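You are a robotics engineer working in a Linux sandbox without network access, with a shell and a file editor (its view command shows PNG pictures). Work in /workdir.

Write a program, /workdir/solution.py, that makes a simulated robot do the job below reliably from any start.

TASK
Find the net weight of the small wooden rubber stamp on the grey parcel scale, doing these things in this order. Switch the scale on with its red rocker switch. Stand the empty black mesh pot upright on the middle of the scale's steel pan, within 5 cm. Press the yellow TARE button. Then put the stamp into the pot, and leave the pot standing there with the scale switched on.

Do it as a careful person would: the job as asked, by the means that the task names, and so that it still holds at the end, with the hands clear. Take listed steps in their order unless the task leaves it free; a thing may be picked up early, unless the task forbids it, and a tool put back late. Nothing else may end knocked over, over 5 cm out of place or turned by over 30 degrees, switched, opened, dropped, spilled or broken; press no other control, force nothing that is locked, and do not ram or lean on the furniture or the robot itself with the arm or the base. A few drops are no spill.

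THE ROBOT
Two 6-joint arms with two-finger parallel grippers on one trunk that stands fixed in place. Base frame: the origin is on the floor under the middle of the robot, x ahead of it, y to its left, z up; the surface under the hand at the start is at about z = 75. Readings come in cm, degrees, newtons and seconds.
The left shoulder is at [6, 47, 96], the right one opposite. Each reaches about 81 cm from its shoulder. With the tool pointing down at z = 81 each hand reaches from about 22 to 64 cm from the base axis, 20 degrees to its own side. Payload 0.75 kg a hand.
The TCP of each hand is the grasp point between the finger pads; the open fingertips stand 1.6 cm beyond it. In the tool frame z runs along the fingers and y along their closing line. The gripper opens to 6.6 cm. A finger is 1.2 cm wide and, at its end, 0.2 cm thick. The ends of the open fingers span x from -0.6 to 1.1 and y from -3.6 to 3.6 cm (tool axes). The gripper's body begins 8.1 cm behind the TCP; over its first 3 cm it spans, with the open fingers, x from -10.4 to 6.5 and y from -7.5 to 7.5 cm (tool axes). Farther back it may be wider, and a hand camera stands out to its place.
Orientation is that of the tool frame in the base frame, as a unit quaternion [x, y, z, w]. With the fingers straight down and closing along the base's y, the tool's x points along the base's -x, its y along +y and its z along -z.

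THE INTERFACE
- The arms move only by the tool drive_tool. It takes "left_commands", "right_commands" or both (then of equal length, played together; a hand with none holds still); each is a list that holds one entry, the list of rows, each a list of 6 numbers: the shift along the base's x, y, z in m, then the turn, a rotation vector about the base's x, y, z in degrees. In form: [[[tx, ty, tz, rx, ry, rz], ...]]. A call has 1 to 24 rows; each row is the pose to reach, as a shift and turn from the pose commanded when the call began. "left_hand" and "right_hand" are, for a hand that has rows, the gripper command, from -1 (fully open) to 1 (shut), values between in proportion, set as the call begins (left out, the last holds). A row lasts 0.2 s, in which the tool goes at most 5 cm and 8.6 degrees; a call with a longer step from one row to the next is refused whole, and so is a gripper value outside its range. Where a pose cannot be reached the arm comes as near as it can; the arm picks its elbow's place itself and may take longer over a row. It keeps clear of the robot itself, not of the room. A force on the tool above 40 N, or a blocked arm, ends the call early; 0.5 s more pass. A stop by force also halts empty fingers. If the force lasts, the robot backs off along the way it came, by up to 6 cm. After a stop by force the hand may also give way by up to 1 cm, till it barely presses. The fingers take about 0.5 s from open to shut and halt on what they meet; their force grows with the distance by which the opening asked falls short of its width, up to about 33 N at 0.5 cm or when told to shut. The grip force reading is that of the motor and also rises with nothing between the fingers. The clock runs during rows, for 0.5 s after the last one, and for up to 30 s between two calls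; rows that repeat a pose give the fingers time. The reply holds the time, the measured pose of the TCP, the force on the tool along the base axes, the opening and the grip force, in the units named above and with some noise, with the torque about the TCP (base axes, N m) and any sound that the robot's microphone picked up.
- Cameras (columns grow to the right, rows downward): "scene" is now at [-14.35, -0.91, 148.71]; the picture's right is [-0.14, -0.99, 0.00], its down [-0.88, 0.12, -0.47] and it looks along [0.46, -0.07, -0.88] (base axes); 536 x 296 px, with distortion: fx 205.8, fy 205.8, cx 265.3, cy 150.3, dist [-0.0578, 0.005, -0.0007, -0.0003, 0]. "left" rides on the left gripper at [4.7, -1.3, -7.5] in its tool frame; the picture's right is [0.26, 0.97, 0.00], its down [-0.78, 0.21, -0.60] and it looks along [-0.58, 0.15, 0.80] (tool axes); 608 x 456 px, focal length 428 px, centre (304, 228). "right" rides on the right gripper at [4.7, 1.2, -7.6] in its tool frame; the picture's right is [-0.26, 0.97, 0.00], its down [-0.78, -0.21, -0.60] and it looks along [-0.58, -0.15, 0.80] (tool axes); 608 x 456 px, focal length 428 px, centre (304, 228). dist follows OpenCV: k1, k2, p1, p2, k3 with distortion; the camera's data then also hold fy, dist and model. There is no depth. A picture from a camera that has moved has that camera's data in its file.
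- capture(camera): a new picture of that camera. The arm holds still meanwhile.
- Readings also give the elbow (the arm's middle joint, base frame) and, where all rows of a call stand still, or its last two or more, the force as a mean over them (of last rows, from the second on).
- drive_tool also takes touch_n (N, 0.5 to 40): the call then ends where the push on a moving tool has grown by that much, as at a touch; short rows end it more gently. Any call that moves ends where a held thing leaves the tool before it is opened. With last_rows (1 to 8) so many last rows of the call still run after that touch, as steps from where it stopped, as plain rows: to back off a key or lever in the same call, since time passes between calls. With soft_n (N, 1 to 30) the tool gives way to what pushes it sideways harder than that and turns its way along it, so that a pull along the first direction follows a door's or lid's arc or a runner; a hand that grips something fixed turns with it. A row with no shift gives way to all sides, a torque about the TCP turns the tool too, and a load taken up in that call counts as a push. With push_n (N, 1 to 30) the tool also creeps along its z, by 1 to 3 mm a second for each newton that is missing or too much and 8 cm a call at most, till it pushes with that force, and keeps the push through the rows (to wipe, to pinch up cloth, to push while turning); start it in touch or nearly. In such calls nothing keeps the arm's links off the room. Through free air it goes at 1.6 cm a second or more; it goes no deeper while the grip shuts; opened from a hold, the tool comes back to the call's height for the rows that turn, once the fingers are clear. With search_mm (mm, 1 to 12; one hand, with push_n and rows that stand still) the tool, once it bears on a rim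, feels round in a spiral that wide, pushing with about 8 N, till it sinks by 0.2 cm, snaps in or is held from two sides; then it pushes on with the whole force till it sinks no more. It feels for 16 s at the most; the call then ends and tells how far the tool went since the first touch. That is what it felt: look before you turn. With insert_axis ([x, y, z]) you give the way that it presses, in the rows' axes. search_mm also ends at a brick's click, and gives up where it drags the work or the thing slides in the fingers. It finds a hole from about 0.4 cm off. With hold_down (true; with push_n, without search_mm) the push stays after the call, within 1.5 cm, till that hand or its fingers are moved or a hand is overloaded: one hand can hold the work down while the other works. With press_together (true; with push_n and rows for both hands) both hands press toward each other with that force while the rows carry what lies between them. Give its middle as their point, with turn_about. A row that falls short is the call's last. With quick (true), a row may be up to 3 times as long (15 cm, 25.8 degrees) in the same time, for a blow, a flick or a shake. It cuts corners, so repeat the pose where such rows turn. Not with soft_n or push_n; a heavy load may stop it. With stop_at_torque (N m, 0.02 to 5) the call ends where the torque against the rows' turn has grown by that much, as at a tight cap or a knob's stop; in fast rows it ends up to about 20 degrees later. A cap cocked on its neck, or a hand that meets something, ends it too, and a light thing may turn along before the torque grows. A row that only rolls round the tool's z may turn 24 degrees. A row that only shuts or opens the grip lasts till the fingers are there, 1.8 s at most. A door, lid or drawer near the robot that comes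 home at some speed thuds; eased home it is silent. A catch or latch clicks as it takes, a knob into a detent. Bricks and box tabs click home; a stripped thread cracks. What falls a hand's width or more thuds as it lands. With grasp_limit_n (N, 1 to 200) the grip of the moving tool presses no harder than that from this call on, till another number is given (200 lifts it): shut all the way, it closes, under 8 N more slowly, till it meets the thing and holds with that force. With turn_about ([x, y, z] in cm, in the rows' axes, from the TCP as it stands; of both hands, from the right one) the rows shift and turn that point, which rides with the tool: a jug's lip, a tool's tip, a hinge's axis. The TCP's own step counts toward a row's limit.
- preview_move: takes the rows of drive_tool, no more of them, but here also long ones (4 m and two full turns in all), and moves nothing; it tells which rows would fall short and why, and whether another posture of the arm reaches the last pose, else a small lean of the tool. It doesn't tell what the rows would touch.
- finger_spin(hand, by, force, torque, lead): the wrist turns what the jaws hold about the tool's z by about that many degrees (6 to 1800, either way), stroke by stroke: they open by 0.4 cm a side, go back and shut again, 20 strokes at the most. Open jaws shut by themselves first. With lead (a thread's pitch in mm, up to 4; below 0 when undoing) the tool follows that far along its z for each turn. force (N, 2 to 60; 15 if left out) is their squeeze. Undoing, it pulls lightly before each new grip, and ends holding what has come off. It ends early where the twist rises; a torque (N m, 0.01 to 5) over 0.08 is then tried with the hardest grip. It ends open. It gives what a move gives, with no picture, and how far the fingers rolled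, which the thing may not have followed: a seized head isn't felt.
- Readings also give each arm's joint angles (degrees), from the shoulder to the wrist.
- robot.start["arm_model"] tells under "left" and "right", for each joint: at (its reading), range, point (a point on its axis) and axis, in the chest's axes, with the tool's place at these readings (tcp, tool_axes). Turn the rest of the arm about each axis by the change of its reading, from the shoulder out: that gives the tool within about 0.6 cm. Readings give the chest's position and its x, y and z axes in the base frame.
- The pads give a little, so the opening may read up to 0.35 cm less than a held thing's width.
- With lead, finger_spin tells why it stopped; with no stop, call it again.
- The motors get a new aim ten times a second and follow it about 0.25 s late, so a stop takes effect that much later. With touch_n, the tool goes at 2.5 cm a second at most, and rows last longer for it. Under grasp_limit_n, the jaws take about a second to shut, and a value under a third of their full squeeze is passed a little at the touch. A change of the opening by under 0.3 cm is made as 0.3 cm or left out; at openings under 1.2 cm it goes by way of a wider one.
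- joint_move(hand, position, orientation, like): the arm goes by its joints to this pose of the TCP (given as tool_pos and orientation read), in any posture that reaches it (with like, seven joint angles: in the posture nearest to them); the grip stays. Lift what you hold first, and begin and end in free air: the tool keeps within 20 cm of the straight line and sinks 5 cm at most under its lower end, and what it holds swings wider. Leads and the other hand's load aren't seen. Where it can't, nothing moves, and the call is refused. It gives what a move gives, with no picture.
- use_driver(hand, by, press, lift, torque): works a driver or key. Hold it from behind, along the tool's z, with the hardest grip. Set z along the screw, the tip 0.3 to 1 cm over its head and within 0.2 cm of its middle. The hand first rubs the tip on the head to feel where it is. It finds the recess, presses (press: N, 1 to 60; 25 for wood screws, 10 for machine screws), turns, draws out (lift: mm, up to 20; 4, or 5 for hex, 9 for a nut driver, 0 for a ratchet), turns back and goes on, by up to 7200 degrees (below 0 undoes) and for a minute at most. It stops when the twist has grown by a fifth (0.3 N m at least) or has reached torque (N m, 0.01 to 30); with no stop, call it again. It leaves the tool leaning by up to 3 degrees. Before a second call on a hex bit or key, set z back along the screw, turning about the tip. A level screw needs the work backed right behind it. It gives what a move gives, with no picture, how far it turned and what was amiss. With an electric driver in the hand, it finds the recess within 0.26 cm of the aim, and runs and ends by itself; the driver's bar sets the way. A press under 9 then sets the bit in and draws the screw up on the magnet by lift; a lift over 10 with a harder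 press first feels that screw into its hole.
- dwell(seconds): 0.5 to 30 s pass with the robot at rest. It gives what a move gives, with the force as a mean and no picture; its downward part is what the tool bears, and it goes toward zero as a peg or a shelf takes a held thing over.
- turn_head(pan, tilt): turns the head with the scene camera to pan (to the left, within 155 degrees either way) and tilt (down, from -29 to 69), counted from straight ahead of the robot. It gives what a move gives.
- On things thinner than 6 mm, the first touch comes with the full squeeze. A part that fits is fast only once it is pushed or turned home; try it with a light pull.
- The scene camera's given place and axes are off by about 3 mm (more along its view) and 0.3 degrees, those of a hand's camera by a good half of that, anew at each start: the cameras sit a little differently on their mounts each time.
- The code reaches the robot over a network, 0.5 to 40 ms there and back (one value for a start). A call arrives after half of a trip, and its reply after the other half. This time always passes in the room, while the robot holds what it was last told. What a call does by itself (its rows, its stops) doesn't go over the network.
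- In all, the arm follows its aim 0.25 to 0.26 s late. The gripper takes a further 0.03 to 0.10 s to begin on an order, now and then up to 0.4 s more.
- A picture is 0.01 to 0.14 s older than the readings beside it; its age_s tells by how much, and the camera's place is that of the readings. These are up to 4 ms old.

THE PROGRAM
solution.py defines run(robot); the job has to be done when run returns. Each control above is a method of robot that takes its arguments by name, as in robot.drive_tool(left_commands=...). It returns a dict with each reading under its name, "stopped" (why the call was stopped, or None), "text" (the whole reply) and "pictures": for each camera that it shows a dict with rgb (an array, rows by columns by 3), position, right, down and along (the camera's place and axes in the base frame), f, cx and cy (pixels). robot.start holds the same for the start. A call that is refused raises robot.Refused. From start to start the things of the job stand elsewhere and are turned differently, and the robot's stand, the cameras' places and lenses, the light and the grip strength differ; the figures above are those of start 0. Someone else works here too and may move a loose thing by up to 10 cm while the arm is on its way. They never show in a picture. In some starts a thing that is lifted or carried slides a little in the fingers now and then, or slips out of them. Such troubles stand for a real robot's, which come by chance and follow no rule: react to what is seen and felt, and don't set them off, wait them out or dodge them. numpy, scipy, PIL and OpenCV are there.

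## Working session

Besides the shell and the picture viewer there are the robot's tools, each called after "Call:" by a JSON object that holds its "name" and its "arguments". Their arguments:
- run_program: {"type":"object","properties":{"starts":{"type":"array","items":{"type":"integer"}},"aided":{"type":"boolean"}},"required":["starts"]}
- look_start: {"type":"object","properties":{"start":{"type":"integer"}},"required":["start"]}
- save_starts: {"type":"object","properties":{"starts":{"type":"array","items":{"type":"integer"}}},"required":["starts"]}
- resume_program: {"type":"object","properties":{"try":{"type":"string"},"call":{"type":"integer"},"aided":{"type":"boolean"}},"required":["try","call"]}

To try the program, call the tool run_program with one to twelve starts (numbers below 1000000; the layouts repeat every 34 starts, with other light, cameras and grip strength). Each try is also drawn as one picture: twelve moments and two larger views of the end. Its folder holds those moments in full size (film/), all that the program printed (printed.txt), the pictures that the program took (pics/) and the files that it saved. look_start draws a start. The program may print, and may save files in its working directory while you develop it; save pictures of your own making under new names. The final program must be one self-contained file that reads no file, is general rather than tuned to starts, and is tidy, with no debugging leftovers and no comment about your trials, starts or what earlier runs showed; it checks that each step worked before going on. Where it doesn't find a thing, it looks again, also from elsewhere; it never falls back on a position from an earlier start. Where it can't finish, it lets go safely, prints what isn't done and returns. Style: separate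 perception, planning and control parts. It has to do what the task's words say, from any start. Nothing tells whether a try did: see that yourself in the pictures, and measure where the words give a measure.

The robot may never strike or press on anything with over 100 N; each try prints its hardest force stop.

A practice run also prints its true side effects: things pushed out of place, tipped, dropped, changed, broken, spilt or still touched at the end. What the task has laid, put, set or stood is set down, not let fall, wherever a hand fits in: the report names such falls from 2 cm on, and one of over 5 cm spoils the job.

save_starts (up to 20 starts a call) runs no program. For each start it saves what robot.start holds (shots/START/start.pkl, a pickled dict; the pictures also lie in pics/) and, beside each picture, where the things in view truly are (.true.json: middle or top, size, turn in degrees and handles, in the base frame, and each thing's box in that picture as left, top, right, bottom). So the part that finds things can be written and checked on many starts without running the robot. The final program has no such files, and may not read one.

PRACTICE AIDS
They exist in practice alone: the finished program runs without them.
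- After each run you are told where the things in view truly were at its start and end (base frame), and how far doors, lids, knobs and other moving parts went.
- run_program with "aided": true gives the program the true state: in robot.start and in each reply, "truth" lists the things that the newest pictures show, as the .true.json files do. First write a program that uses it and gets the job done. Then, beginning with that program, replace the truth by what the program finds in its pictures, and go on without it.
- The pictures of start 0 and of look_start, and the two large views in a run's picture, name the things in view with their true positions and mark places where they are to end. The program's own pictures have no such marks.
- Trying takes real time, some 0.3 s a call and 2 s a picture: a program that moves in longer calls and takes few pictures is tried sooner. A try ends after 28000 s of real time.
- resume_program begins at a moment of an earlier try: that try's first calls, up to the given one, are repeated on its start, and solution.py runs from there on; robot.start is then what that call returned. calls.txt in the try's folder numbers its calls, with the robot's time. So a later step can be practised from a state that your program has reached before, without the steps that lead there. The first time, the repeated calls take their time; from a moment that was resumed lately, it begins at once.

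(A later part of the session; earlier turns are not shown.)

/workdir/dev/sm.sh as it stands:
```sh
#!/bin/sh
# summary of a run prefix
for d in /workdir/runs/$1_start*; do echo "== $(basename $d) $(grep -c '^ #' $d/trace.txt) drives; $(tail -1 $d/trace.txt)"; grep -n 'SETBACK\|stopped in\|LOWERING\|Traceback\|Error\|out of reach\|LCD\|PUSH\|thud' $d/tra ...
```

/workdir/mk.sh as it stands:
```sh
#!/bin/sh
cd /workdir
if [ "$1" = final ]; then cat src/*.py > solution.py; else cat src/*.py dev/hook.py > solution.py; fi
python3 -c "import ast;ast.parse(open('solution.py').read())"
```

```bash
cd /workdir && grep -hv '^ #\|scene ' runs/037_start29/trace.txt runs/038_start32/trace.txt | grep -v -- '->' | cut -c1-170; cp -r src dev/src_v7; ./mk.sh
```

```text
LOCATED scale [55.6   9.65 75.03] lean 0 yaw 155 true [54.4, 6.8, 80.9] None 155.0
LOCATED pot [50.93  7.56 80.84] lean 0 yaw 0 true [50.6, 7.5, 85.8] 0 -22.0
fit001_foot find_close #9 score 0.66 rim 0.80/0.81 foot 0.46/1.00 p [50.45  6.08 81.73] lean 4.3 true [50.6, 7.5, 85.8] tilt 0
fit002_foot find_close #12 score 0.79 rim 0.87/0.81 foot 0.69/1.00 p [50.65  7.74 81.45] lean 1.8 true [50.6, 7.5, 85.8] tilt 0
fit003_foot find_close #21 score 0.73 rim 0.76/0.51 foot 0.68/0.77 p [50.63  7.36 81.42] lean 0.1 true [50.6, 7.5, 85.8] tilt 0
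fit004_foot find_held #30 score 0.81 rim 1.00/0.20 foot 0.53/0.54 p [51.13  6.56 82.56] lean 6.9 true [51.2, 7.4, 87.0] tilt 6
   HELD [-2.54  4.63  8.17] moved [0.99 0.73 0.03] turned [-7.72  2.37 -0.33]
fit005_foot find_held #33 score 0.86 rim 1.00/0.21 foot 0.65/0.59 p [52.65  8.02 83.34] lean 0.7 true [52.8, 8.4, 88.0] tilt 1
   HELD [-2.56  4.83  8.18] moved [-0.02  0.2   0.  ] turned [-0.72 -0.13 -0.48]
fit006_foot find_held #35 score 0.86 rim 1.00/0.21 foot 0.65/0.58 p [52.76  8.09 82.35] lean 0.4 true [52.8, 8.5, 87.0] tilt 2
   HELD [-2.56  4.78  8.21] moved [ 0.   -0.05  0.03] turned [-0.03  0.04  0.16]
LOCATED scale [55.62  9.63 75.03] lean 0 yaw 155 true [54.4, 6.7, 80.9] None 155.0
LOCATED pot [53.18  8.58 80.84] lean 0 yaw -1 true [52.9, 8.5, 85.8] 1 -11.0
LOCATED scale [55.62  9.63 75.03] lean 0 yaw 155 true [54.4, 6.7, 80.9] None 155.0
LOCATED pot [53.23  8.56 80.84] lean 0 yaw -1 true [52.9, 8.5, 85.8] 1 -11.0
fit007_display find_close #50 score 0.97 pan 1.00/0.24 rocker 0.91/0.64 tare 1.00/1.00 display 0.99/1.00 p [55.05  6.01 82.34] lean 3.5 true [54.4, 6.7, 80.9] tilt None
LCD '35' shown 1.00
LOCATED scale [55.62  9.63 75.03] lean 0 yaw 155 true [54.4, 6.7, 80.9] None 155.0
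LOCATED pot [53.23  8.56 80.84] lean 0 yaw -1 true [52.9, 8.5, 85.8] 1 -11.0
fit008_foot find_close #55 score 0.71 rim 0.86/1.00 foot 0.49/1.00 p [52.93  7.39 81.93] lean 3.2 true [52.9, 8.5, 85.8] tilt 1
WOOD 0.42982285380572316
fit009_display find_close #58 score 0.96 pan 0.96/0.25 rocker 0.89/0.49 tare 1.00/1.00 display 1.00/1.00 p [54.94  6.65 81.65] lean 0.7 true [54.4, 6.7, 80.9] tilt None
LCD '35' shown 1.00
LOCATED scale [55.62  9.63 75.03] lean 0 yaw 155 true [54.4, 6.7, 80.9] None 155.0
LOCATED pot [53.24  8.56 80.84] lean 0 yaw -1 true [52.9, 8.5, 85.8] 1 -11.0
PRINT The stamp's net weight is 35 g.
cpu 9
LOCATED scale [45.78 -3.39 75.  ] lean 0 yaw 174 true [45.4, -7.1, 81.0] None 174.0
LOCATED pot [43.94 -3.09 80.81] lean 0 yaw -1 true [43.5, -3.7, 85.8] 1 54.0
fit001_foot find_close #8 score 0.82 rim 1.00/0.73 foot 0.56/0.71 p [43.89 -5.33 80.78] lean 4.8 true [43.5, -3.7, 85.8] tilt 1
fit002_foot find_close #10 score 0.81 rim 1.00/0.69 foot 0.55/0.81 p [43.76 -3.5  80.56] lean 1.6 true [43.5, -3.7, 85.8] tilt 1
fit003_foot find_close #13 score 0.85 rim 1.00/0.32 foot 0.68/0.74 p [43.67 -3.71 80.47] lean 0.5 true [43.5, -3.7, 85.8] tilt 1
fit004_foot find_held #17 score 0.97 rim 1.00/0.10 foot 0.92/0.53 p [43.22 -3.49 82.32] lean 0.9 true [43.1, -3.4, 87.2] tilt 1
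   HELD [-2.53  3.6   7.94] moved [ 0.64 -0.32 -0.24] turned [-0.21  1.38  2.35]
fit005_foot find_held #19 score 0.98 rim 1.00/0.10 foot 0.94/0.53 p [44.04 -4.68 83.58] lean 0.7 true [44.0, -4.5, 88.3] tilt 0
   HELD [-2.52  3.52  7.79] moved [ 0.01 -0.08 -0.15] turned [ 0.56 -0.03  0.07]
fit006_foot find_held #22 score 0.98 rim 1.00/0.10 foot 0.96/0.53 p [44.03 -4.69 82.64] lean 0.1 true [43.9, -4.5, 87.3] tilt 1
   HELD [-2.51  3.49  7.74] moved [ 0.01 -0.02 -0.05] turned [ 0.21  0.08 -0.09]
LOCATED scale [45.78 -3.39 75.  ] lean 0 yaw 174 true [45.4, -7.1, 81.0] None 174.0
LOCATED pot [44.42 -3.75 80.81] lean 0 yaw -2 true [44.0, -4.3, 85.8] 1 59.0
LOCATED scale [45.78 -3.39 75.  ] lean 0 yaw 174 true [45.4, -7.1, 81.0] None 174.0
LOCATED pot [44.42 -3.79 80.81] lean 0 yaw -1 true [44.0, -4.3, 85.8] 1 59.0
fit007_display find_close #41 score 1.00 pan 0.89/0.12 rocker 1.00/0.81 tare 1.00/1.00 display 1.00/1.00 p [45.04 -6.63 80.11] lean 3.1 true [45.4, -7.1, 81.0] tilt None
LCD '35' shown 1.00
LOCATED scale [45.78 -3.39 75.  ] lean 0 yaw 174 true [45.4, -7.1, 81.0] None 174.0
LOCATED pot [44.36 -3.8  80.81] lean 0 yaw -1 true [44.0, -4.3, 85.8] 1 59.0
fit008_foot find_close #46 score 0.76 rim 1.00/1.00 foot 0.42/1.00 p [44.35 -5.42 80.68] lean 2.7 true [44.0, -4.3, 85.8] tilt 1
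WOOD 0.35796336541446755
fit009_display find_close #50 score 1.00 pan 0.92/0.12 rocker 1.00/0.90 tare 1.00/1.00 display 1.00/1.00 p [45.07 -6.62 80.09] lean 3.2 true [45.4, -7.1, 81.0] tilt None
LCD '35' shown 1.00
LOCATED scale [45.78 -3.39 75.  ] lean 0 yaw 174 true [45.4, -7.1, 81.0] None 174.0
LOCATED pot [44.35 -3.8  80.81] lean 0 yaw -1 true [44.0, -4.3, 85.8] 1 59.0
PRINT The stamp's net weight is 35 g.
cpu 8
```

Call:
{"name": "run_program", "arguments": {"starts": [59,62,63,64,66,60,58,61,65,67,93,100]}}

```text
start 59: the program ran to its end; ended at 759 s after 441 calls; force stops 0; side effects: none; picture: runs/039_start59/film.png
truly, at the start (base frame, cm): scale switch middle [40.6, -7.7, 79.5], turned to -8.0 degrees (shut -8.0, open 8.0); pen pot middle [56.8, -36.0, 79.9], turned 113.0 degrees; scale platter top [57.0, 5.0, 80.8], turned -90.0 degrees; tare button middle [40.6, -1.2, 79.5], slid to -0.0 (shut 0.0, open 0.3); rubber stamp middle [52.7, 28.6, 78.7], turned 64.0 degrees; parcel scale middle [54.0, 5.0, 77.9], turned -90.0 degrees
truly, at the end (base frame, cm): scale switch middle [40.6, -7.7, 79.5], turned to 8.0 degrees (shut -8.0, open 8.0); pen pot middle [55.5, 7.4, 85.7], turned 126.0 degrees; scale platter top [57.0, 5.0, 80.8], turned -90.0 degrees; tare button middle [40.6, -1.2, 79.5], slid to -0.0 (shut 0.0, open 0.3); rubber stamp middle [55.3, 7.1, 84.9], turned -177.0 degrees; marker pen middle [50.0, 50.0, 75.9], turned -90.0 degrees
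truly, parts that move: scale switch turns from -8 (shut) to 8 (open) degrees: -8 at the start, -8 to 8 on the way, 8 at the end; tare button slides from 0 (shut) to 3 (open) mm: -0 at the start, -0 to 3 on the way, -0 at the end; tape hub turns from 0 (shut) to 360 (open) degrees: 0 at the start, 0 to 0 on the way, 0 at the end; pressure roller turns from 0 (shut) to 360 (open) degrees: 0 at the start, 0 to 0 on the way, 0 at the end; tape brake turns from 0 (shut) to 7 (open) degrees: -0 at the start, -0 to -0 on the way, -0 at the end
Setback: the pot isn't where it was seen.
Setback: the left hand has come down on something.
Setback: a force has stopped the left arm.
The stamp's net weight is 35 g.

start 62: the program ran to its end; ended at 308 s after 192 calls; force stops 0; side effects: none; picture: runs/039_start62/film.png
truly, at the start (base frame, cm): scale switch middle [41.6, -7.2, 79.6], turned to -8.0 degrees (shut -8.0, open 8.0); pen pot middle [44.1, -34.4, 79.9], turned -30.0 degrees; scale platter top [60.5, 1.3, 81.0], turned -103.0 degrees; tare button middle [43.1, -0.9, 79.6], slid to -0.0 (shut 0.0, open 0.3); rubber stamp middle [51.3, 36.4, 78.7], turned 150.0 degrees; parcel scale middle [57.6, 2.0, 78.1], turned -103.0 degrees; sleeve offcut middle [66.3, -30.6, 74.5], turned -90.0 degrees; sleeve offcut middle [68.5, -30.9, 74.7], turned -90.0 degrees
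truly, at the end (base frame, cm): scale switch middle [41.6, -7.3, 79.6], turned to 8.0 degrees (shut -8.0, open 8.0); pen pot middle [57.6, 2.7, 85.9], turned -29.0 degrees; scale platter top [60.5, 1.3, 81.0], turned -103.0 degrees; tare button middle [43.1, -0.9, 79.6], slid to -0.0 (shut 0.0, open 0.3); rubber stamp middle [58.0, 2.5, 85.1], turned 87.0 degrees; pen pot top [57.6, 2.7, 81.4], turned -29.0 degrees; marker pen middle [45.0, 55.0, 75.9], turned -90.0 degrees
truly, parts that move: scale switch turns from -8 (shut) to 8 (open) degrees: -8 at the start, -8 to 8 on the way, 8 at the end; tare button slides from 0 (shut) to 3 (open) mm: -0 at the start, -0 to 2.2 on the way, -0 at the end; pressure roller turns from 0 (shut) to 360 (open) degrees: 0 at the start, 0 to 0 on the way, 0 at the end; tape hub turns from 0 (shut) to 360 (open) degrees: 0 at the start, 0 to 0 on the way, 0 at the end; tape brake turns from 0 (shut) to 7 (open) degrees: -0 at the start, -0 to -0 on the way, -0 at the end
Setback: the pot stands too far from the middle of the pan.
The stamp's net weight is 35 g.

start 63: the program ran to its end; ended at 257 s after 165 calls; force stops 0; side effects: none; picture: runs/039_start63/film.png
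truly, at the start (base frame, cm): scale switch middle [49.8, 27.0, 79.8], turned to -8.0 degrees (shut -8.0, open 8.0); pen pot middle [31.8, -21.7, 79.9], turned -29.0 degrees; scale platter top [54.4, 6.7, 80.9], turned 155.0 degrees; tare button middle [55.7, 24.2, 79.8], slid to -0.0 (shut 0.0, open 0.3); rubber stamp middle [44.5, 43.6, 78.7], turned -64.0 degrees; pen pot top [31.8, -21.7, 75.4], turned -29.0 degrees; parcel scale middle [55.7, 9.5, 78.1], turned 155.0 degrees
truly, at the end (base frame, cm): scale switch middle [49.8, 27.0, 79.8], turned to 8.0 degrees (shut -8.0, open 8.0); pen pot middle [50.5, 8.2, 85.8], turned -29.0 degrees; scale platter top [54.4, 6.7, 80.9], turned 155.0 degrees; tare button middle [55.7, 24.2, 79.8], slid to -0.0 (shut 0.0, open 0.3); rubber stamp middle [50.8, 7.9, 85.1], turned -116.0 degrees; pen pot top [50.5, 8.3, 81.3], turned -29.0 degrees; marker pen middle [45.0, 55.0, 75.9], turned -90.0 degrees
truly, parts that move: scale switch turns from -8 (shut) to 8 (open) degrees: -8 at the start, -8 to 8 on the way, 8 at the end; tare button slides from 0 (shut) to 3 (open) mm: -0 at the start, -0 to 3 on the way, -0 at the end; pressure roller turns from 0 (shut) to 360 (open) degrees: 0 at the start, 0 to 0 on the way, 0 at the end; tape hub turns from 0 (shut) to 360 (open) degrees: 0 at the start, 0 to 0 on the way, 0 at the end; tape brake turns from 0 (shut) to 7 (open) degrees: -0 at the start, -0 to -0 on the way, -0 at the end
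The stamp's net weight is 35 g.

start 64: the program ran to its end; ended at 201 s after 136 calls; force stops 0; side effects: none; picture: runs/039_start64/film.png
truly, at the start (base frame, cm): scale switch middle [32.6, 22.3, 79.5], turned to -8.0 degrees (shut -8.0, open 8.0); pen pot middle [52.0, -22.5, 79.9], turned 105.0 degrees; scale platter top [45.4, 6.1, 80.8], turned -179.0 degrees; tare button middle [39.0, 22.4, 79.5], slid to -0.0 (shut 0.0, open 0.3); rubber stamp middle [48.3, 37.5, 78.7], turned 33.0 degrees; pen pot top [52.0, -22.5, 75.4], turned 105.0 degrees; parcel scale middle [45.4, 9.1, 77.9], turned -179.0 degrees; sleeve snippet middle [60.8, 33.6, 75.1], turned -90.0 degrees
truly, at the end (base frame, cm): scale switch middle [32.5, 22.3, 79.5], turned to 8.0 degrees (shut -8.0, open 8.0); pen pot middle [44.2, 6.1, 85.7], turned 133.0 degrees; tare button middle [39.0, 22.4, 79.5], slid to -0.0 (shut 0.0, open 0.3); rubber stamp middle [44.3, 5.8, 84.9], turned 10.0 degrees; marker pen middle [45.0, 55.0, 75.9], turned -90.0 degrees
truly, parts that move: scale switch turns from -8 (shut) to 8 (open) degrees: -8 at the start, -8 to 8 on the way, 8 at the end; tare button slides from 0 (shut) to 3 (open) mm: -0 at the start, -0 to 3 on the way, -0 at the end; pressure roller turns from 0 (shut) to 360 (open) degrees: 0 at the start, 0 to 0 on the way, 0 at the end; tape hub turns from 0 (shut) to 360 (open) degrees: 0 at the start, 0 to 0 on the way, 0 at the end
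The stamp's net weight is 35 g.

start 66: the program ran to its end; ended at 229 s after 149 calls; force stops 0; side effects: none; picture: runs/039_start66/film.png
truly, at the start (base frame, cm): scale switch middle [34.5, 10.5, 79.6], turned to -8.0 degrees (shut -8.0, open 8.0); pen pot middle [40.2, -31.6, 79.9], turned 18.0 degrees; scale platter top [45.4, -7.1, 81.0], turned 174.0 degrees; tare button middle [41.0, 9.9, 79.6], slid to -0.0 (shut 0.0, open 0.3); rubber stamp middle [42.0, 22.1, 78.7], turned 77.0 degrees; pen pot top [40.2, -31.6, 75.4], turned 18.0 degrees; parcel scale middle [45.8, -4.1, 78.1], turned 174.0 degrees; sleeve snippet middle [50.8, 18.6, 75.1], turned -90.0 degrees; marker pen middle [35.0, 40.0, 75.9], turned -90.0 degrees
truly, at the end (base frame, cm): scale switch middle [34.5, 10.5, 79.6], turned to 8.0 degrees (shut -8.0, open 8.0); pen pot middle [42.6, -4.6, 85.8], turned 61.0 degrees; tare button middle [41.0, 9.9, 79.6], slid to -0.0 (shut 0.0, open 0.3); rubber stamp middle [42.3, -4.6, 85.1], turned 86.0 degrees; pen pot top [42.7, -4.6, 81.3], turned 61.0 degrees; marker pen middle [35.0, 40.0, 75.9], turned -90.0 degrees; sleeve offcut middle [53.5, -59.7, 74.7], turned -90.0 degrees; sleeve offcut middle [58.5, -45.9, 74.7], turned -90.0 degrees; crumpled tape scrap middle [59.7, 41.8, 75.8], turned -112.0 degrees; sleeve offcut middle [60.4, 37.7, 75.6], turned -90.0 degrees
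truly, parts that move: scale switch turns from -8 (shut) to 8 (open) degrees: -8 at the start, -8 to 8 on the way, 8 at the end; tare button slides from 0 (shut) to 3 (open) mm: -0 at the start, -0 to 2.3 on the way, -0 at the end; pressure roller turns from 0 (shut) to 360 (open) degrees: 0 at the start, 0 to 0 on the way, 0 at the end; tape hub turns from 0 (shut) to 360 (open) degrees: 0 at the start, 0 to 0 on the way, 0 at the end; tape brake turns from 0 (shut) to 7 (open) degrees: -0 at the start, -0 to -0 on the way, -0 at the end
Setback: the pot isn't where it was seen.
The stamp's net weight is 35 g.

start 60: the program ran to its end; ended at 270 s after 167 calls; force stops 0; side effects: none; picture: runs/039_start60/film.png
truly, at the start (base frame, cm): scale switch middle [45.6, -12.0, 79.6], turned to -8.0 degrees (shut -8.0, open 8.0); pen pot middle [38.8, -36.2, 79.9], turned -17.0 degrees; scale platter top [60.1, 2.8, 81.0], turned -82.0 degrees; tare button middle [44.7, -5.6, 79.6], slid to -0.0 (shut 0.0, open 0.3); rubber stamp middle [56.5, 29.1, 78.7], turned 173.0 degrees; pen pot top [38.8, -36.2, 75.4], turned -17.0 degrees; parcel scale middle [57.2, 2.4, 78.1], turned -82.0 degrees; sleeve snippet middle [60.8, 28.6, 75.1], turned -90.0 degrees
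truly, at the end (base frame, cm): scale switch middle [45.6, -12.0, 79.6], turned to 8.0 degrees (shut -8.0, open 8.0); pen pot middle [56.9, 2.1, 85.9], turned 5.0 degrees; tare button middle [44.7, -5.6, 79.6], slid to -0.0 (shut 0.0, open 0.3); rubber stamp middle [56.7, 2.2, 85.1], turned 173.0 degrees; pen pot top [57.0, 2.1, 81.4], turned 5.0 degrees; marker pen middle [45.0, 50.0, 75.9], turned -90.0 degrees
truly, parts that move: scale switch turns from -8 (shut) to 8 (open) degrees: -8 at the start, -8 to 8 on the way, 8 at the end; tare button slides from 0 (shut) to 3 (open) mm: -0 at the start, -0 to 3 on the way, -0 at the end; pressure roller turns from 0 (shut) to 360 (open) degrees: 0 at the start, 0 to 0 on the way, 0 at the end; tape hub turns from 0 (shut) to 360 (open) degrees: 0 at the start, 0 to 0 on the way, 0 at the end; tape brake turns from 0 (shut) to 7 (open) degrees: -0 at the start, -0 to -0 on the way, -0 at the end
The stamp's net weight is 35 g.

start 58: the program ran to its end; ended at 251 s after 168 calls; force stops 0; side effects: none; picture: runs/039_start58/film.png
truly, at the start (base frame, cm): scale switch middle [59.8, -26.2, 79.8], turned to -8.0 degrees (shut -8.0, open 8.0); pen pot middle [49.6, -38.2, 79.9], turned 174.0 degrees; scale platter top [51.3, -7.3, 81.0], turned -14.0 degrees; tare button middle [53.5, -24.7, 79.7], slid to -0.0 (shut 0.0, open 0.3); rubber stamp middle [43.5, 27.8, 78.7], turned -80.0 degrees; pen pot top [49.6, -38.2, 75.4], turned 174.0 degrees; parcel scale middle [50.6, -10.2, 78.1], turned -14.0 degrees
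truly, at the end (base frame, cm): scale switch middle [59.9, -26.2, 79.8], turned to 8.0 degrees (shut -8.0, open 8.0); pen pot middle [50.6, -5.4, 85.9], turned -138.0 degrees; scale platter top [51.3, -7.3, 81.0], turned -14.0 degrees; tare button middle [53.5, -24.7, 79.7], slid to -0.0 (shut 0.0, open 0.3); rubber stamp middle [50.6, -5.7, 85.1], turned -76.0 degrees; pen pot top [50.6, -5.4, 81.4], turned -138.0 degrees; marker pen middle [40.0, 45.0, 75.9], turned -90.0 degrees; sleeve offcut middle [58.5, -54.7, 74.7], turned -90.0 degrees
truly, parts that move: scale switch turns from -8 (shut) to 8 (open) degrees: -8 at the start, -8 to 8 on the way, 8 at the end; tare button slides from 0 (shut) to 3 (open) mm: -0 at the start, -0 to 3 on the way, -0 at the end; tape hub turns from 0 (shut) to 360 (open) degrees: 0 at the start, 0 to 0 on the way, 0 at the end; pressure roller turns from 0 (shut) to 360 (open) degrees: 0 at the start, 0 to 0 on the way, 0 at the end; tape brake turns from 0 (shut) to 7 (open) degrees: -0 at the start, -0 to -0 on the way, -0 at the end
The stamp's net weight is 35 g.

start 61: the program ran to its end; ended at 207 s after 142 calls; force stops 0; side effects: none; picture: runs/039_start61/film.png
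truly, at the start (base frame, cm): scale switch middle [30.3, 15.4, 79.5], turned to -8.0 degrees (shut -8.0, open 8.0); pen pot middle [43.3, -33.0, 79.9], turned -112.0 degrees; scale platter top [40.9, -2.4, 80.8], turned 173.0 degrees; tare button middle [36.8, 14.6, 79.5], slid to -0.0 (shut 0.0, open 0.3); rubber stamp middle [47.0, 35.0, 78.7], turned 132.0 degrees; pen pot top [43.3, -33.0, 75.4], turned -112.0 degrees; parcel scale middle [41.3, 0.6, 77.9], turned 173.0 degrees; sleeve snippet middle [55.8, 33.6, 75.1], turned -90.0 degrees; sleeve offcut middle [61.3, -30.6, 74.5], turned -90.0 degrees
truly, at the end (base frame, cm): scale switch middle [30.3, 15.4, 79.5], turned to 8.0 degrees (shut -8.0, open 8.0); pen pot middle [40.9, -0.6, 85.7], turned -71.0 degrees; scale platter top [40.9, -2.4, 80.8], turned 173.0 degrees; tare button middle [36.8, 14.6, 79.5], slid to -0.0 (shut 0.0, open 0.3); rubber stamp middle [41.0, -0.5, 84.9], turned 109.0 degrees; marker pen middle [40.0, 55.0, 75.9], turned -90.0 degrees; sleeve offcut middle [55.5, -56.0, 75.1], turned -90.0 degrees; sleeve offcut middle [58.2, -49.8, 75.0], turned -89.0 degrees
truly, parts that move: scale switch turns from -8 (shut) to 8 (open) degrees: -8 at the start, -8 to 8 on the way, 8 at the end; tare button slides from 0 (shut) to 3 (open) mm: -0 at the start, -0 to 2.9 on the way, -0 at the end; pressure roller turns from 0 (shut) to 360 (open) degrees: 0 at the start, 0 to 0 on the way, 0 at the end; tape hub turns from 0 (shut) to 360 (open) degrees: 0 at the start, 0 to 0 on the way, 0 at the end
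The stamp's net weight is 35 g.

start 65: the program ran to its end; ended at 245 s after 161 calls; force stops 0; side effects: none; picture: runs/039_start65/film.png
truly, at the start (base frame, cm): pen pot middle [30.7, -31.6, 79.9], turned 97.0 degrees; scale platter top [40.4, 8.8, 80.8], turned 1.0 degrees; tare button middle [47.0, -7.5, 79.5], slid to -0.0 (shut 0.0, open 0.3); rubber stamp middle [42.1, 28.3, 78.7], turned 22.0 degrees; pen pot top [30.7, -31.6, 75.4], turned 97.0 degrees; parcel scale middle [40.5, 5.8, 77.9], turned 1.0 degrees; sleeve offcut middle [61.3, -40.6, 74.5], turned -90.0 degrees
truly, at the end (base frame, cm): scale switch middle [53.5, -7.3, 79.5], turned to 8.0 degrees (shut -8.0, open 8.0); pen pot middle [40.2, 9.1, 85.7], turned 111.0 degrees; scale platter top [40.4, 8.8, 80.8], turned 1.0 degrees; tare button middle [47.0, -7.5, 79.5], slid to -0.0 (shut 0.0, open 0.3); rubber stamp middle [40.3, 8.8, 84.9], turned 0.0 degrees; pen pot top [40.2, 9.1, 81.2], turned 111.0 degrees; marker pen middle [40.0, 45.0, 75.9], turned -90.0 degrees
truly, parts that move: tare button slides from 0 (shut) to 3 (open) mm: -0 at the start, -0 to 2.4 on the way, -0 at the end; pressure roller turns from 0 (shut) to 360 (open) degrees: 0 at the start, 0 to 0 on the way, 0 at the end; tape hub turns from 0 (shut) to 360 (open) degrees: 0 at the start, 0 to 0 on the way, 0 at the end; tape brake turns from 0 (shut) to 7 (open) degrees: -0 at the start, -0 to -0 on the way, -0 at the end; scale switch turns from -8 (shut) to 8 (open) degrees: -8 at the start, -8 to 8 on the way, 8 at the end
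The stamp's net weight is 35 g.

start 67: the program ran to its end; ended at 283 s after 164 calls; force stops 0; side effects: none; picture: runs/039_start67/film.png
truly, at the start (base frame, cm): scale switch middle [25.2, 22.7, 79.5], turned to -8.0 degrees (shut -8.0, open 8.0); pen pot middle [32.1, -17.6, 79.9], turned -38.0 degrees; scale platter top [39.6, 7.8, 80.8], turned -173.0 degrees; tare button middle [31.6, 23.4, 79.5], slid to -0.0 (shut 0.0, open 0.3); rubber stamp middle [29.2, 39.2, 78.7], turned 73.0 degrees; pen pot top [32.1, -17.6, 75.4], turned -38.0 degrees; parcel scale middle [39.3, 10.8, 77.9], turned -173.0 degrees; sleeve snippet middle [55.8, 33.6, 75.1], turned -90.0 degrees
truly, at the end (base frame, cm): scale switch middle [25.2, 22.7, 79.5], turned to 8.0 degrees (shut -8.0, open 8.0); pen pot middle [38.9, 7.9, 85.7], turned -9.0 degrees; scale platter top [39.6, 7.8, 80.8], turned -173.0 degrees; tare button middle [31.6, 23.4, 79.5], slid to -0.0 (shut 0.0, open 0.3); rubber stamp middle [39.2, 7.9, 84.9], turned 64.0 degrees; marker pen middle [40.0, 55.0, 75.9], turned -90.0 degrees; sleeve offcut middle [55.5, -56.0, 75.1], turned -90.0 degrees; sleeve offcut middle [58.2, -49.8, 75.0], turned -89.0 degrees; parcel scale middle [39.3, 10.8, 77.9], turned -173.0 degrees
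truly, parts that move: scale switch turns from -8 (shut) to 8 (open) degrees: -8 at the start, -8 to 8 on the way, 8 at the end; tare button slides from 0 (shut) to 3 (open) mm: -0 at the start, -0 to 3 on the way, -0 at the end; pressure roller turns from 0 (shut) to 360 (open) degrees: 0 at the start, 0 to 0 on the way, 0 at the end
The stamp's net weight is 35 g.

start 93: the program ran to its end; ended at 266 s after 166 calls; force stops 0; side effects: none; picture: runs/039_start93/film.png
truly, at the start (base frame, cm): scale switch middle [40.6, -7.7, 79.5], turned to -8.0 degrees (shut -8.0, open 8.0); pen pot middle [56.8, -36.0, 79.9], turned 113.0 degrees; scale platter top [57.0, 5.0, 80.8], turned -90.0 degrees; tare button middle [40.6, -1.2, 79.5], slid to -0.0 (shut 0.0, open 0.3); rubber stamp middle [52.7, 28.6, 78.7], turned 64.0 degrees; pen pot top [56.8, -36.0, 75.4], turned 113.0 degrees; parcel scale middle [54.0, 5.0, 77.9], turned -90.0 degrees
truly, at the end (base frame, cm): scale switch middle [40.6, -7.7, 79.5], turned to 8.0 degrees (shut -8.0, open 8.0); pen pot middle [53.9, 4.3, 85.7], turned 159.0 degrees; scale platter top [57.0, 5.0, 80.8], turned -90.0 degrees; tare button middle [40.6, -1.2, 79.5], slid to -0.0 (shut 0.0, open 0.3); rubber stamp middle [54.0, 4.4, 84.9], turned 63.0 degrees; marker pen middle [50.0, 50.0, 75.9], turned -90.0 degrees
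truly, parts that move: scale switch turns from -8 (shut) to 8 (open) degrees: -8 at the start, -8 to 8 on the way, 8 at the end; tare button slides from 0 (shut) to 3 (open) mm: -0 at the start, -0 to 3 on the way, -0 at the end; tape hub turns from 0 (shut) to 360 (open) degrees: 0 at the start, 0 to 0 on the way, 0 at the end; pressure roller turns from 0 (shut) to 360 (open) degrees: 0 at the start, 0 to 0 on the way, 0 at the end
The stamp's net weight is 35 g.

start 100: the program ran to its end; ended at 241 s after 153 calls; force stops 0; side effects: none; picture: runs/039_start100/film.png
truly, at the start (base frame, cm): scale switch middle [34.5, 10.5, 79.6], turned to -8.0 degrees (shut -8.0, open 8.0); pen pot middle [40.2, -31.6, 79.9], turned 18.0 degrees; scale platter top [45.4, -7.1, 81.0], turned 174.0 degrees; tare button middle [41.0, 9.9, 79.6], slid to -0.0 (shut 0.0, open 0.3); rubber stamp middle [42.0, 22.1, 78.7], turned 77.0 degrees; pen pot top [40.2, -31.6, 75.4], turned 18.0 degrees; parcel scale middle [45.8, -4.1, 78.1], turned 174.0 degrees; sleeve snippet middle [50.8, 18.6, 75.1], turned -90.0 degrees; marker pen middle [35.0, 40.0, 75.9], turned -90.0 degrees; sleeve offcut middle [58.5, -45.9, 74.7], turned -90.0 degrees
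truly, at the end (base frame, cm): scale switch middle [34.5, 10.5, 79.6], turned to 8.0 degrees (shut -8.0, open 8.0); pen pot middle [44.1, -4.6, 85.8], turned 55.0 degrees; scale platter top [45.4, -7.1, 81.0], turned 174.0 degrees; tare button middle [41.0, 9.9, 79.6], slid to -0.0 (shut 0.0, open 0.3); rubber stamp middle [44.1, -4.7, 85.1], turned 83.0 degrees; pen pot top [44.2, -4.6, 81.4], turned 55.0 degrees; marker pen middle [35.0, 40.0, 75.9], turned -90.0 degrees; sleeve offcut middle [58.5, -45.9, 74.7], turned -90.0 degrees; crumpled tape scrap middle [59.7, 41.8, 75.8], turned -112.0 degrees; sleeve offcut middle [60.4, 37.7, 75.6], turned -90.0 degrees
truly, parts that move: scale switch turns from -8 (shut) to 8 (open) degrees: -8 at the start, -8 to 8 on the way, 8 at the end; tare button slides from 0 (shut) to 3 (open) mm: -0 at the start, -0 to 2.2 on the way, -0 at the end; pressure roller turns from 0 (shut) to 360 (open) degrees: 0 at the start, 0 to 0 on the way, 0 at the end; tape hub turns from 0 (shut) to 360 (open) degrees: 0 at the start, 0 to 0 on the way, 0 at the end; tape brake turns from 0 (shut) to 7 (open) degrees: -0 at the start, -0 to -0 on the way, -0 at the end
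The stamp's net weight is 35 g.
```

```bash
cd /workdir; dev/sm.sh 039 | cut -c1-700; T=runs/039_start59/trace.txt; n=$(grep -n 'come down on' $T | head -1 | cut -d: -f1); sed -n "$((n-42)),$((n+3))p" $T | cut -c1-185
```

```text
== 039_start100 112 drives; cpu 46
38:PUSH True|46:LCD '0' shown 1.00|116:PUSH True|124:LCD '0' shown 1.00|177:LOWERING gap 1.5 lean 6 tilt 33->27 z 89.86|199:LCD '35' shown 1.00|
== 039_start58 127 drives; cpu 35
41:PUSH True|50:LCD '0' shown 1.00|127:PUSH True|135:LCD '0' shown 1.00|186:LOWERING gap 2.3 lean 2 tilt 36->38 z 90.95|214:LCD '35' shown 1.00|
== 039_start59 339 drives; cpu 163
35:PUSH True|43:LCD '0' shown 1.00|61:SETBACK the pot isn't where it was seen|133:PUSH True|142:LCD '0' shown 1.00|203:LOWERING gap 2.0 lean 6 tilt 38->33 z 92.06|207:SETBACK the left hand has come down on something|222:SETBACK the left hand has come down on something|226: #178 t=285.9 l n=5 d=[ 0.5  -0.28  7.78]  -> [50.46, 28.55, 85.8] F [-4.8, 0.4, -0.2] op 2.54 0.0 e103 STOP|227:SETBACK a force has stopped the left arm|283:LCD '0' shown 1.00|309:PUSH True|318:LCD '0' shown 1.00|533:LOWERING gap 1.5 lean 6 tilt 33->27 z 90.98|561:LCD '35' shown 1.00|
== 039_start60 128 drives; cpu 39
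34:PUSH True|42:LCD '0' shown 1.00|116:PUSH True|125:LCD '0' shown 1.00|182:LOWERING gap 2.5 lean 0 tilt 36->36 z 90.77|210:LCD '35' shown 1.00|
== 039_start61 107 drives; cpu 22
22:PUSH True|30:LCD '0' shown 1.00|101:PUSH True|109:LCD '0' shown 1.00|159:LOWERING gap 0.0 lean 10 tilt 21->11 z 89.10|183:LCD '35' shown 1.00|
== 039_start62 147 drives; cpu 45
28:PUSH True|36:LCD '0' shown 0.99|83:SETBACK the pot stands too far from the middle of the pan|157:PUSH True|166:LCD '0' shown 1.00|219:LOWERING gap 2.8 lean 1 tilt 36->36 z 90.93|247:LCD '35' shown 1.00|
== 039_start63 124 drives; cpu 37
35:PUSH True|43:LCD '0' shown 1.00|120:PUSH True|128:LCD '0' shown 1.00|181:LOWERING gap 0.2 lean 12 tilt 26->14 z 89.71|209:LCD '35' shown 1.00|
== 039_start64 101 drives; cpu 27
20:PUSH True|28:LCD '0' shown 1.00|96:PUSH True|104:LCD '0' shown 1.00|151:LOWERING gap 0.4 lean 8 tilt 18->10 z 89.21|177:LCD '35' shown 1.00|
== 039_start65 126 drives; cpu 27
31:PUSH True|40:LCD '0' shown 1.00|112:PUSH True|121:LCD '0' shown 1.00|176:LOWERING gap 0.2 lean 6 tilt 12->6 z 88.92|202:LCD '35' shown 1.00|
== 039_start66 111 drives; cpu 34
21:PUSH True|29:LCD '0' shown 1.00|46:SETBACK the pot isn't where it was seen|112:PUSH True|120:LCD '0' shown 1.00|173:LOWERING gap 1.1 lean 8 tilt 32->24 z 89.21|195:LCD '35' shown 1.00|
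== 039_start67 117 drives; cpu 72
40:PUSH True|48:LCD '0' shown 1.00|143:PUSH True|151:LCD '0' shown 1.00|199:LOWERING gap 0.0 lean 6 tilt 13->7 z 88.65|222:LCD '35' shown 1.00|
== 039_start93 131 drives; cpu 32
35:PUSH True|43:LCD '0' shown 1.00|116:PUSH True|125:LCD '0' shown 1.00|183:LOWERING gap 1.5 lean 6 tilt 33->27 z 90.58|208:LCD '35' shown 1.00|
 #129 t=218.4 l n=5 d=[ 0.18 -0.18  0.18]  -> [52.1, 29.81, 82.02] F [-6.3, 0.2, -6.7] op 6.6 0.1 e96 
 #130 t=219.9 l n=5 d=[ 0.16 -0.13 -0.08]  -> [52.3, 29.73, 82.21] F [-6.5, 1.5, -4.5] op 6.6 0.1 e96 
 #131 t=221.4 l n=3 d=[0. 0. 0.] g=1.00 -> [52.3, 29.64, 82.24] F [-2.8, 1.0, 1.3] op 2.6 31.8 e96 
 #132 t=223.1 l n=6 d=[0.03 0.01 8.66]  -> [52.48, 29.51, 90.01] F [-1.8, 0.4, -10.3] op 2.6 32.0 e92 
fit019_knob find_held #133 score 0.82 block 1.00/0.20 knob 0.64/0.63 p [53.35 29.77 83.31] lean 8.0 
   HELD [-3.45 -0.87  5.75] moved [-0.44 -0.86 -0.38] turned [ 5.3  -3.93  4.56]
 #134 t=226.4 l n=12 d=[ -6.43 -18.14  -1.18]  -> [46.09, 11.51, 90.65] F [-10.2, 10.5, 1.6] op 2.6 32.4 e90 
 #135 t=228.3 l n=7 d=[-0.03 -0.18 10.25]  -> [46.42, 11.07, 98.8] F [-1.6, -0.1, -9.7] op 2.6 31.9 e81 
 #136 t=229.8 l n=5 d=[ 4.64 -4.11 -0.93]  -> [50.94, 6.89, 99.68] F [-16.8, 12.2, -5.3] op 2.6 32.5 e61 
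fit020_knob find_held #137 score 0.91 block 1.00/0.22 knob 0.82/0.64 p [51.39  6.22 93.03] lean 1.5 
   HELD [-3.39 -0.82  5.72] moved [ 0.06  0.05 -0.03] turned [-0.34  0.62 -0.1 ]
fit021_foot find_close #138 score 0.96 rim 1.00/0.34 foot 0.91/0.38 p [53.92  2.92 82.02] lean 3.5 
   -> p [53.55  3.94 81.76] correction [2.02 4.55 0.09] tilt 35 q [ -37.   38.   61.  -20.   46. -153.]
 #139 t=232.3 l n=6 d=[ 2.08 -2.9  -0.06]  -> [53.28, 4.23, 99.57] F [-19.5, 15.5, -4.7] op 2.6 31.9 e51 
 #140 t=233.8 l n=5 d=[0.03 0.38 1.36]  -> [53.27, 4.22, 99.61] F [9.7, -8.4, 1.4] op 2.6 32.0 e50 
 #141 t=235.3 l n=5 d=[-0.08  0.26 -0.38]  -> [53.21, 4.44, 98.71] F [20.5, -15.6, 2.6] op 2.6 32.5 e52 
 #142 t=236.8 l n=5 d=[-0.08 -0.07  0.62]  -> [53.1, 4.56, 98.83] F [9.3, -7.2, -4.2] op 2.6 32.1 e52 
 #143 t=238.3 l n=5 d=[ 0.08 -0.13  0.43]  -> [53.21, 4.4, 99.33] F [12.8, -10.4, -1.3] op 2.6 32.3 e52 
fit022_knob find_held #144 score 0.87 block 1.00/0.22 knob 0.74/0.63 p [53.66  3.9  92.6 ] lean 0.4 
   HELD [-3.44 -0.85  5.76] moved [-0.05 -0.03  0.04] turned [ 0.29 -0.44 -0.16]
fit023_foot find_close #145 score 1.00 rim 1.00/0.49 foot 1.00/0.24 p [53.33  4.09 81.94] lean 2.6 
   -> p [54.04  3.77 81.97] correction [0.95 2.21 0.09] tilt 39 q [ -37.   45.   51.  -21.   47. -153.]
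 #146 t=240.2 l n=5 d=[ 0.55  0.01 -1.74]  -> [53.5, 4.6, 99.84] F [-21.0, 15.7, -6.6] op 2.6 32.2 e47 
 #147 t=241.7 l n=5 d=[-0.06 -0.49 -0.35]  -> [53.71, 4.33, 99.45] F [-20.3, 15.4, -5.7] op 2.6 32.0 e46 
fit024_knob find_held #148 score 0.85 block 1.00/0.23 knob 0.71/0.65 p [53.93  3.85 92.76] lean 1.8 
   HELD [-3.53 -0.72  5.66] moved [-0.09  0.13 -0.1 ] turned [-0.64 -1.28 -0.68]
fit025_foot find_close #149 score 1.00 rim 1.00/0.47 foot 1.00/0.20 p [54.03  3.66 81.88] lean 0.2 
   -> p [54.06  3.71 81.88] correction [1.11 2.1  0.1 ] tilt 37 q [ -37.   48.   45.  -21.   53. -155.]
 #150 t=244.4 l n=9 d=[-0.13 -0.04 -2.04]  -> [53.54, 3.92, 97.22] F [15.0, -9.8, 7.9] op 2.59 32.0 e52 
 #151 t=246.2 l n=6 d=[ 0.24  0.49 -1.59]  -> [53.58, 4.19, 96.98] F [-2.6, 1.0, 5.7] op 2.57 31.7 e53 
 #152 t=247.7 l n=5 d=[ 0.17 -0.   -0.34]  -> [53.66, 4.32, 96.12] F [-18.9, 13.1, -0.7] op 2.54 32.4 e52 
 #153 t=249.2 l n=5 d=[-0.12  0.    1.55]  -> [53.67, 4.27, 96.01] F [16.6, -12.1, 4.3] op 2.53 31.8 e52 
 #154 t=250.7 l n=5 d=[-0.05  0.01  0.33]  -> [53.67, 4.28, 96.02] F [8.5, -6.9, -2.4] op 2.53 32.1 e52 
 #155 t=252.2 l n=5 d=[-0.   -0.02  0.35]  -> [53.67, 4.42, 96.01] F [6.9, -5.9, -2.2] op 2.53 31.8 e52 
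 #156 t=253.7 l n=5 d=[-0.11 -0.24  0.35]  -> [53.72, 4.35, 96.05] F [13.9, -8.6, -1.1] op 2.53 31.8 e52 
fit026_foot find_close #157 score 0.87 rim 0.87/0.61 foot 0.88/0.25 p [53.98  3.79 82.44] lean 9.1 
   -> p [53.25  1.77 82.69] correction [-7.44  5.16 -0.09] tilt 45 q [ -37.   48.   52.  -23.   45. -151.]
   HELD [-3.53 -0.72  5.66] moved [0. 0. 0.] turned [0. 0. 0.]
LOWERING gap 2.0 lean 6 tilt 38->33 z 92.06
 #159 t=257.0 l n=9 d=[-0.48 -2.5  -4.04]  -> [53.45, 1.86, 94.62] F [-19.7, 20.2, -2.6] op 2.53 31.9 e36 
 #160 t=258.7 l n=6 d=[-0.35  0.11 -1.33]  -> [53.47, 1.88, 94.58] F [3.4, -1.0, 10.9] op 2.53 31.9 e36 
 #161 t=260.4 l n=6 d=[-0.29 -0.02 -1.01]  -> [53.55, 2.1, 94.4] F [18.5, -12.9, 18.6] op 2.53 32.2 e36 
SETBACK the left hand has come down on something
PRINT Setback: the left hand has come down on something.
 #162 t=261.9 l n=5 d=[-1.33  1.5   7.29]  -> [51.41, 3.25, 96.93] F [14.7, -13.7, -1.4] op 2.53 32.5 e38 
 #163 t=263.2 l n=4 d=[0.69 0.21 2.88]  -> [51.9, 3.45, 99.06] F [0.4, -1.4, -7.4] op 2.53 31.9 e38 
```

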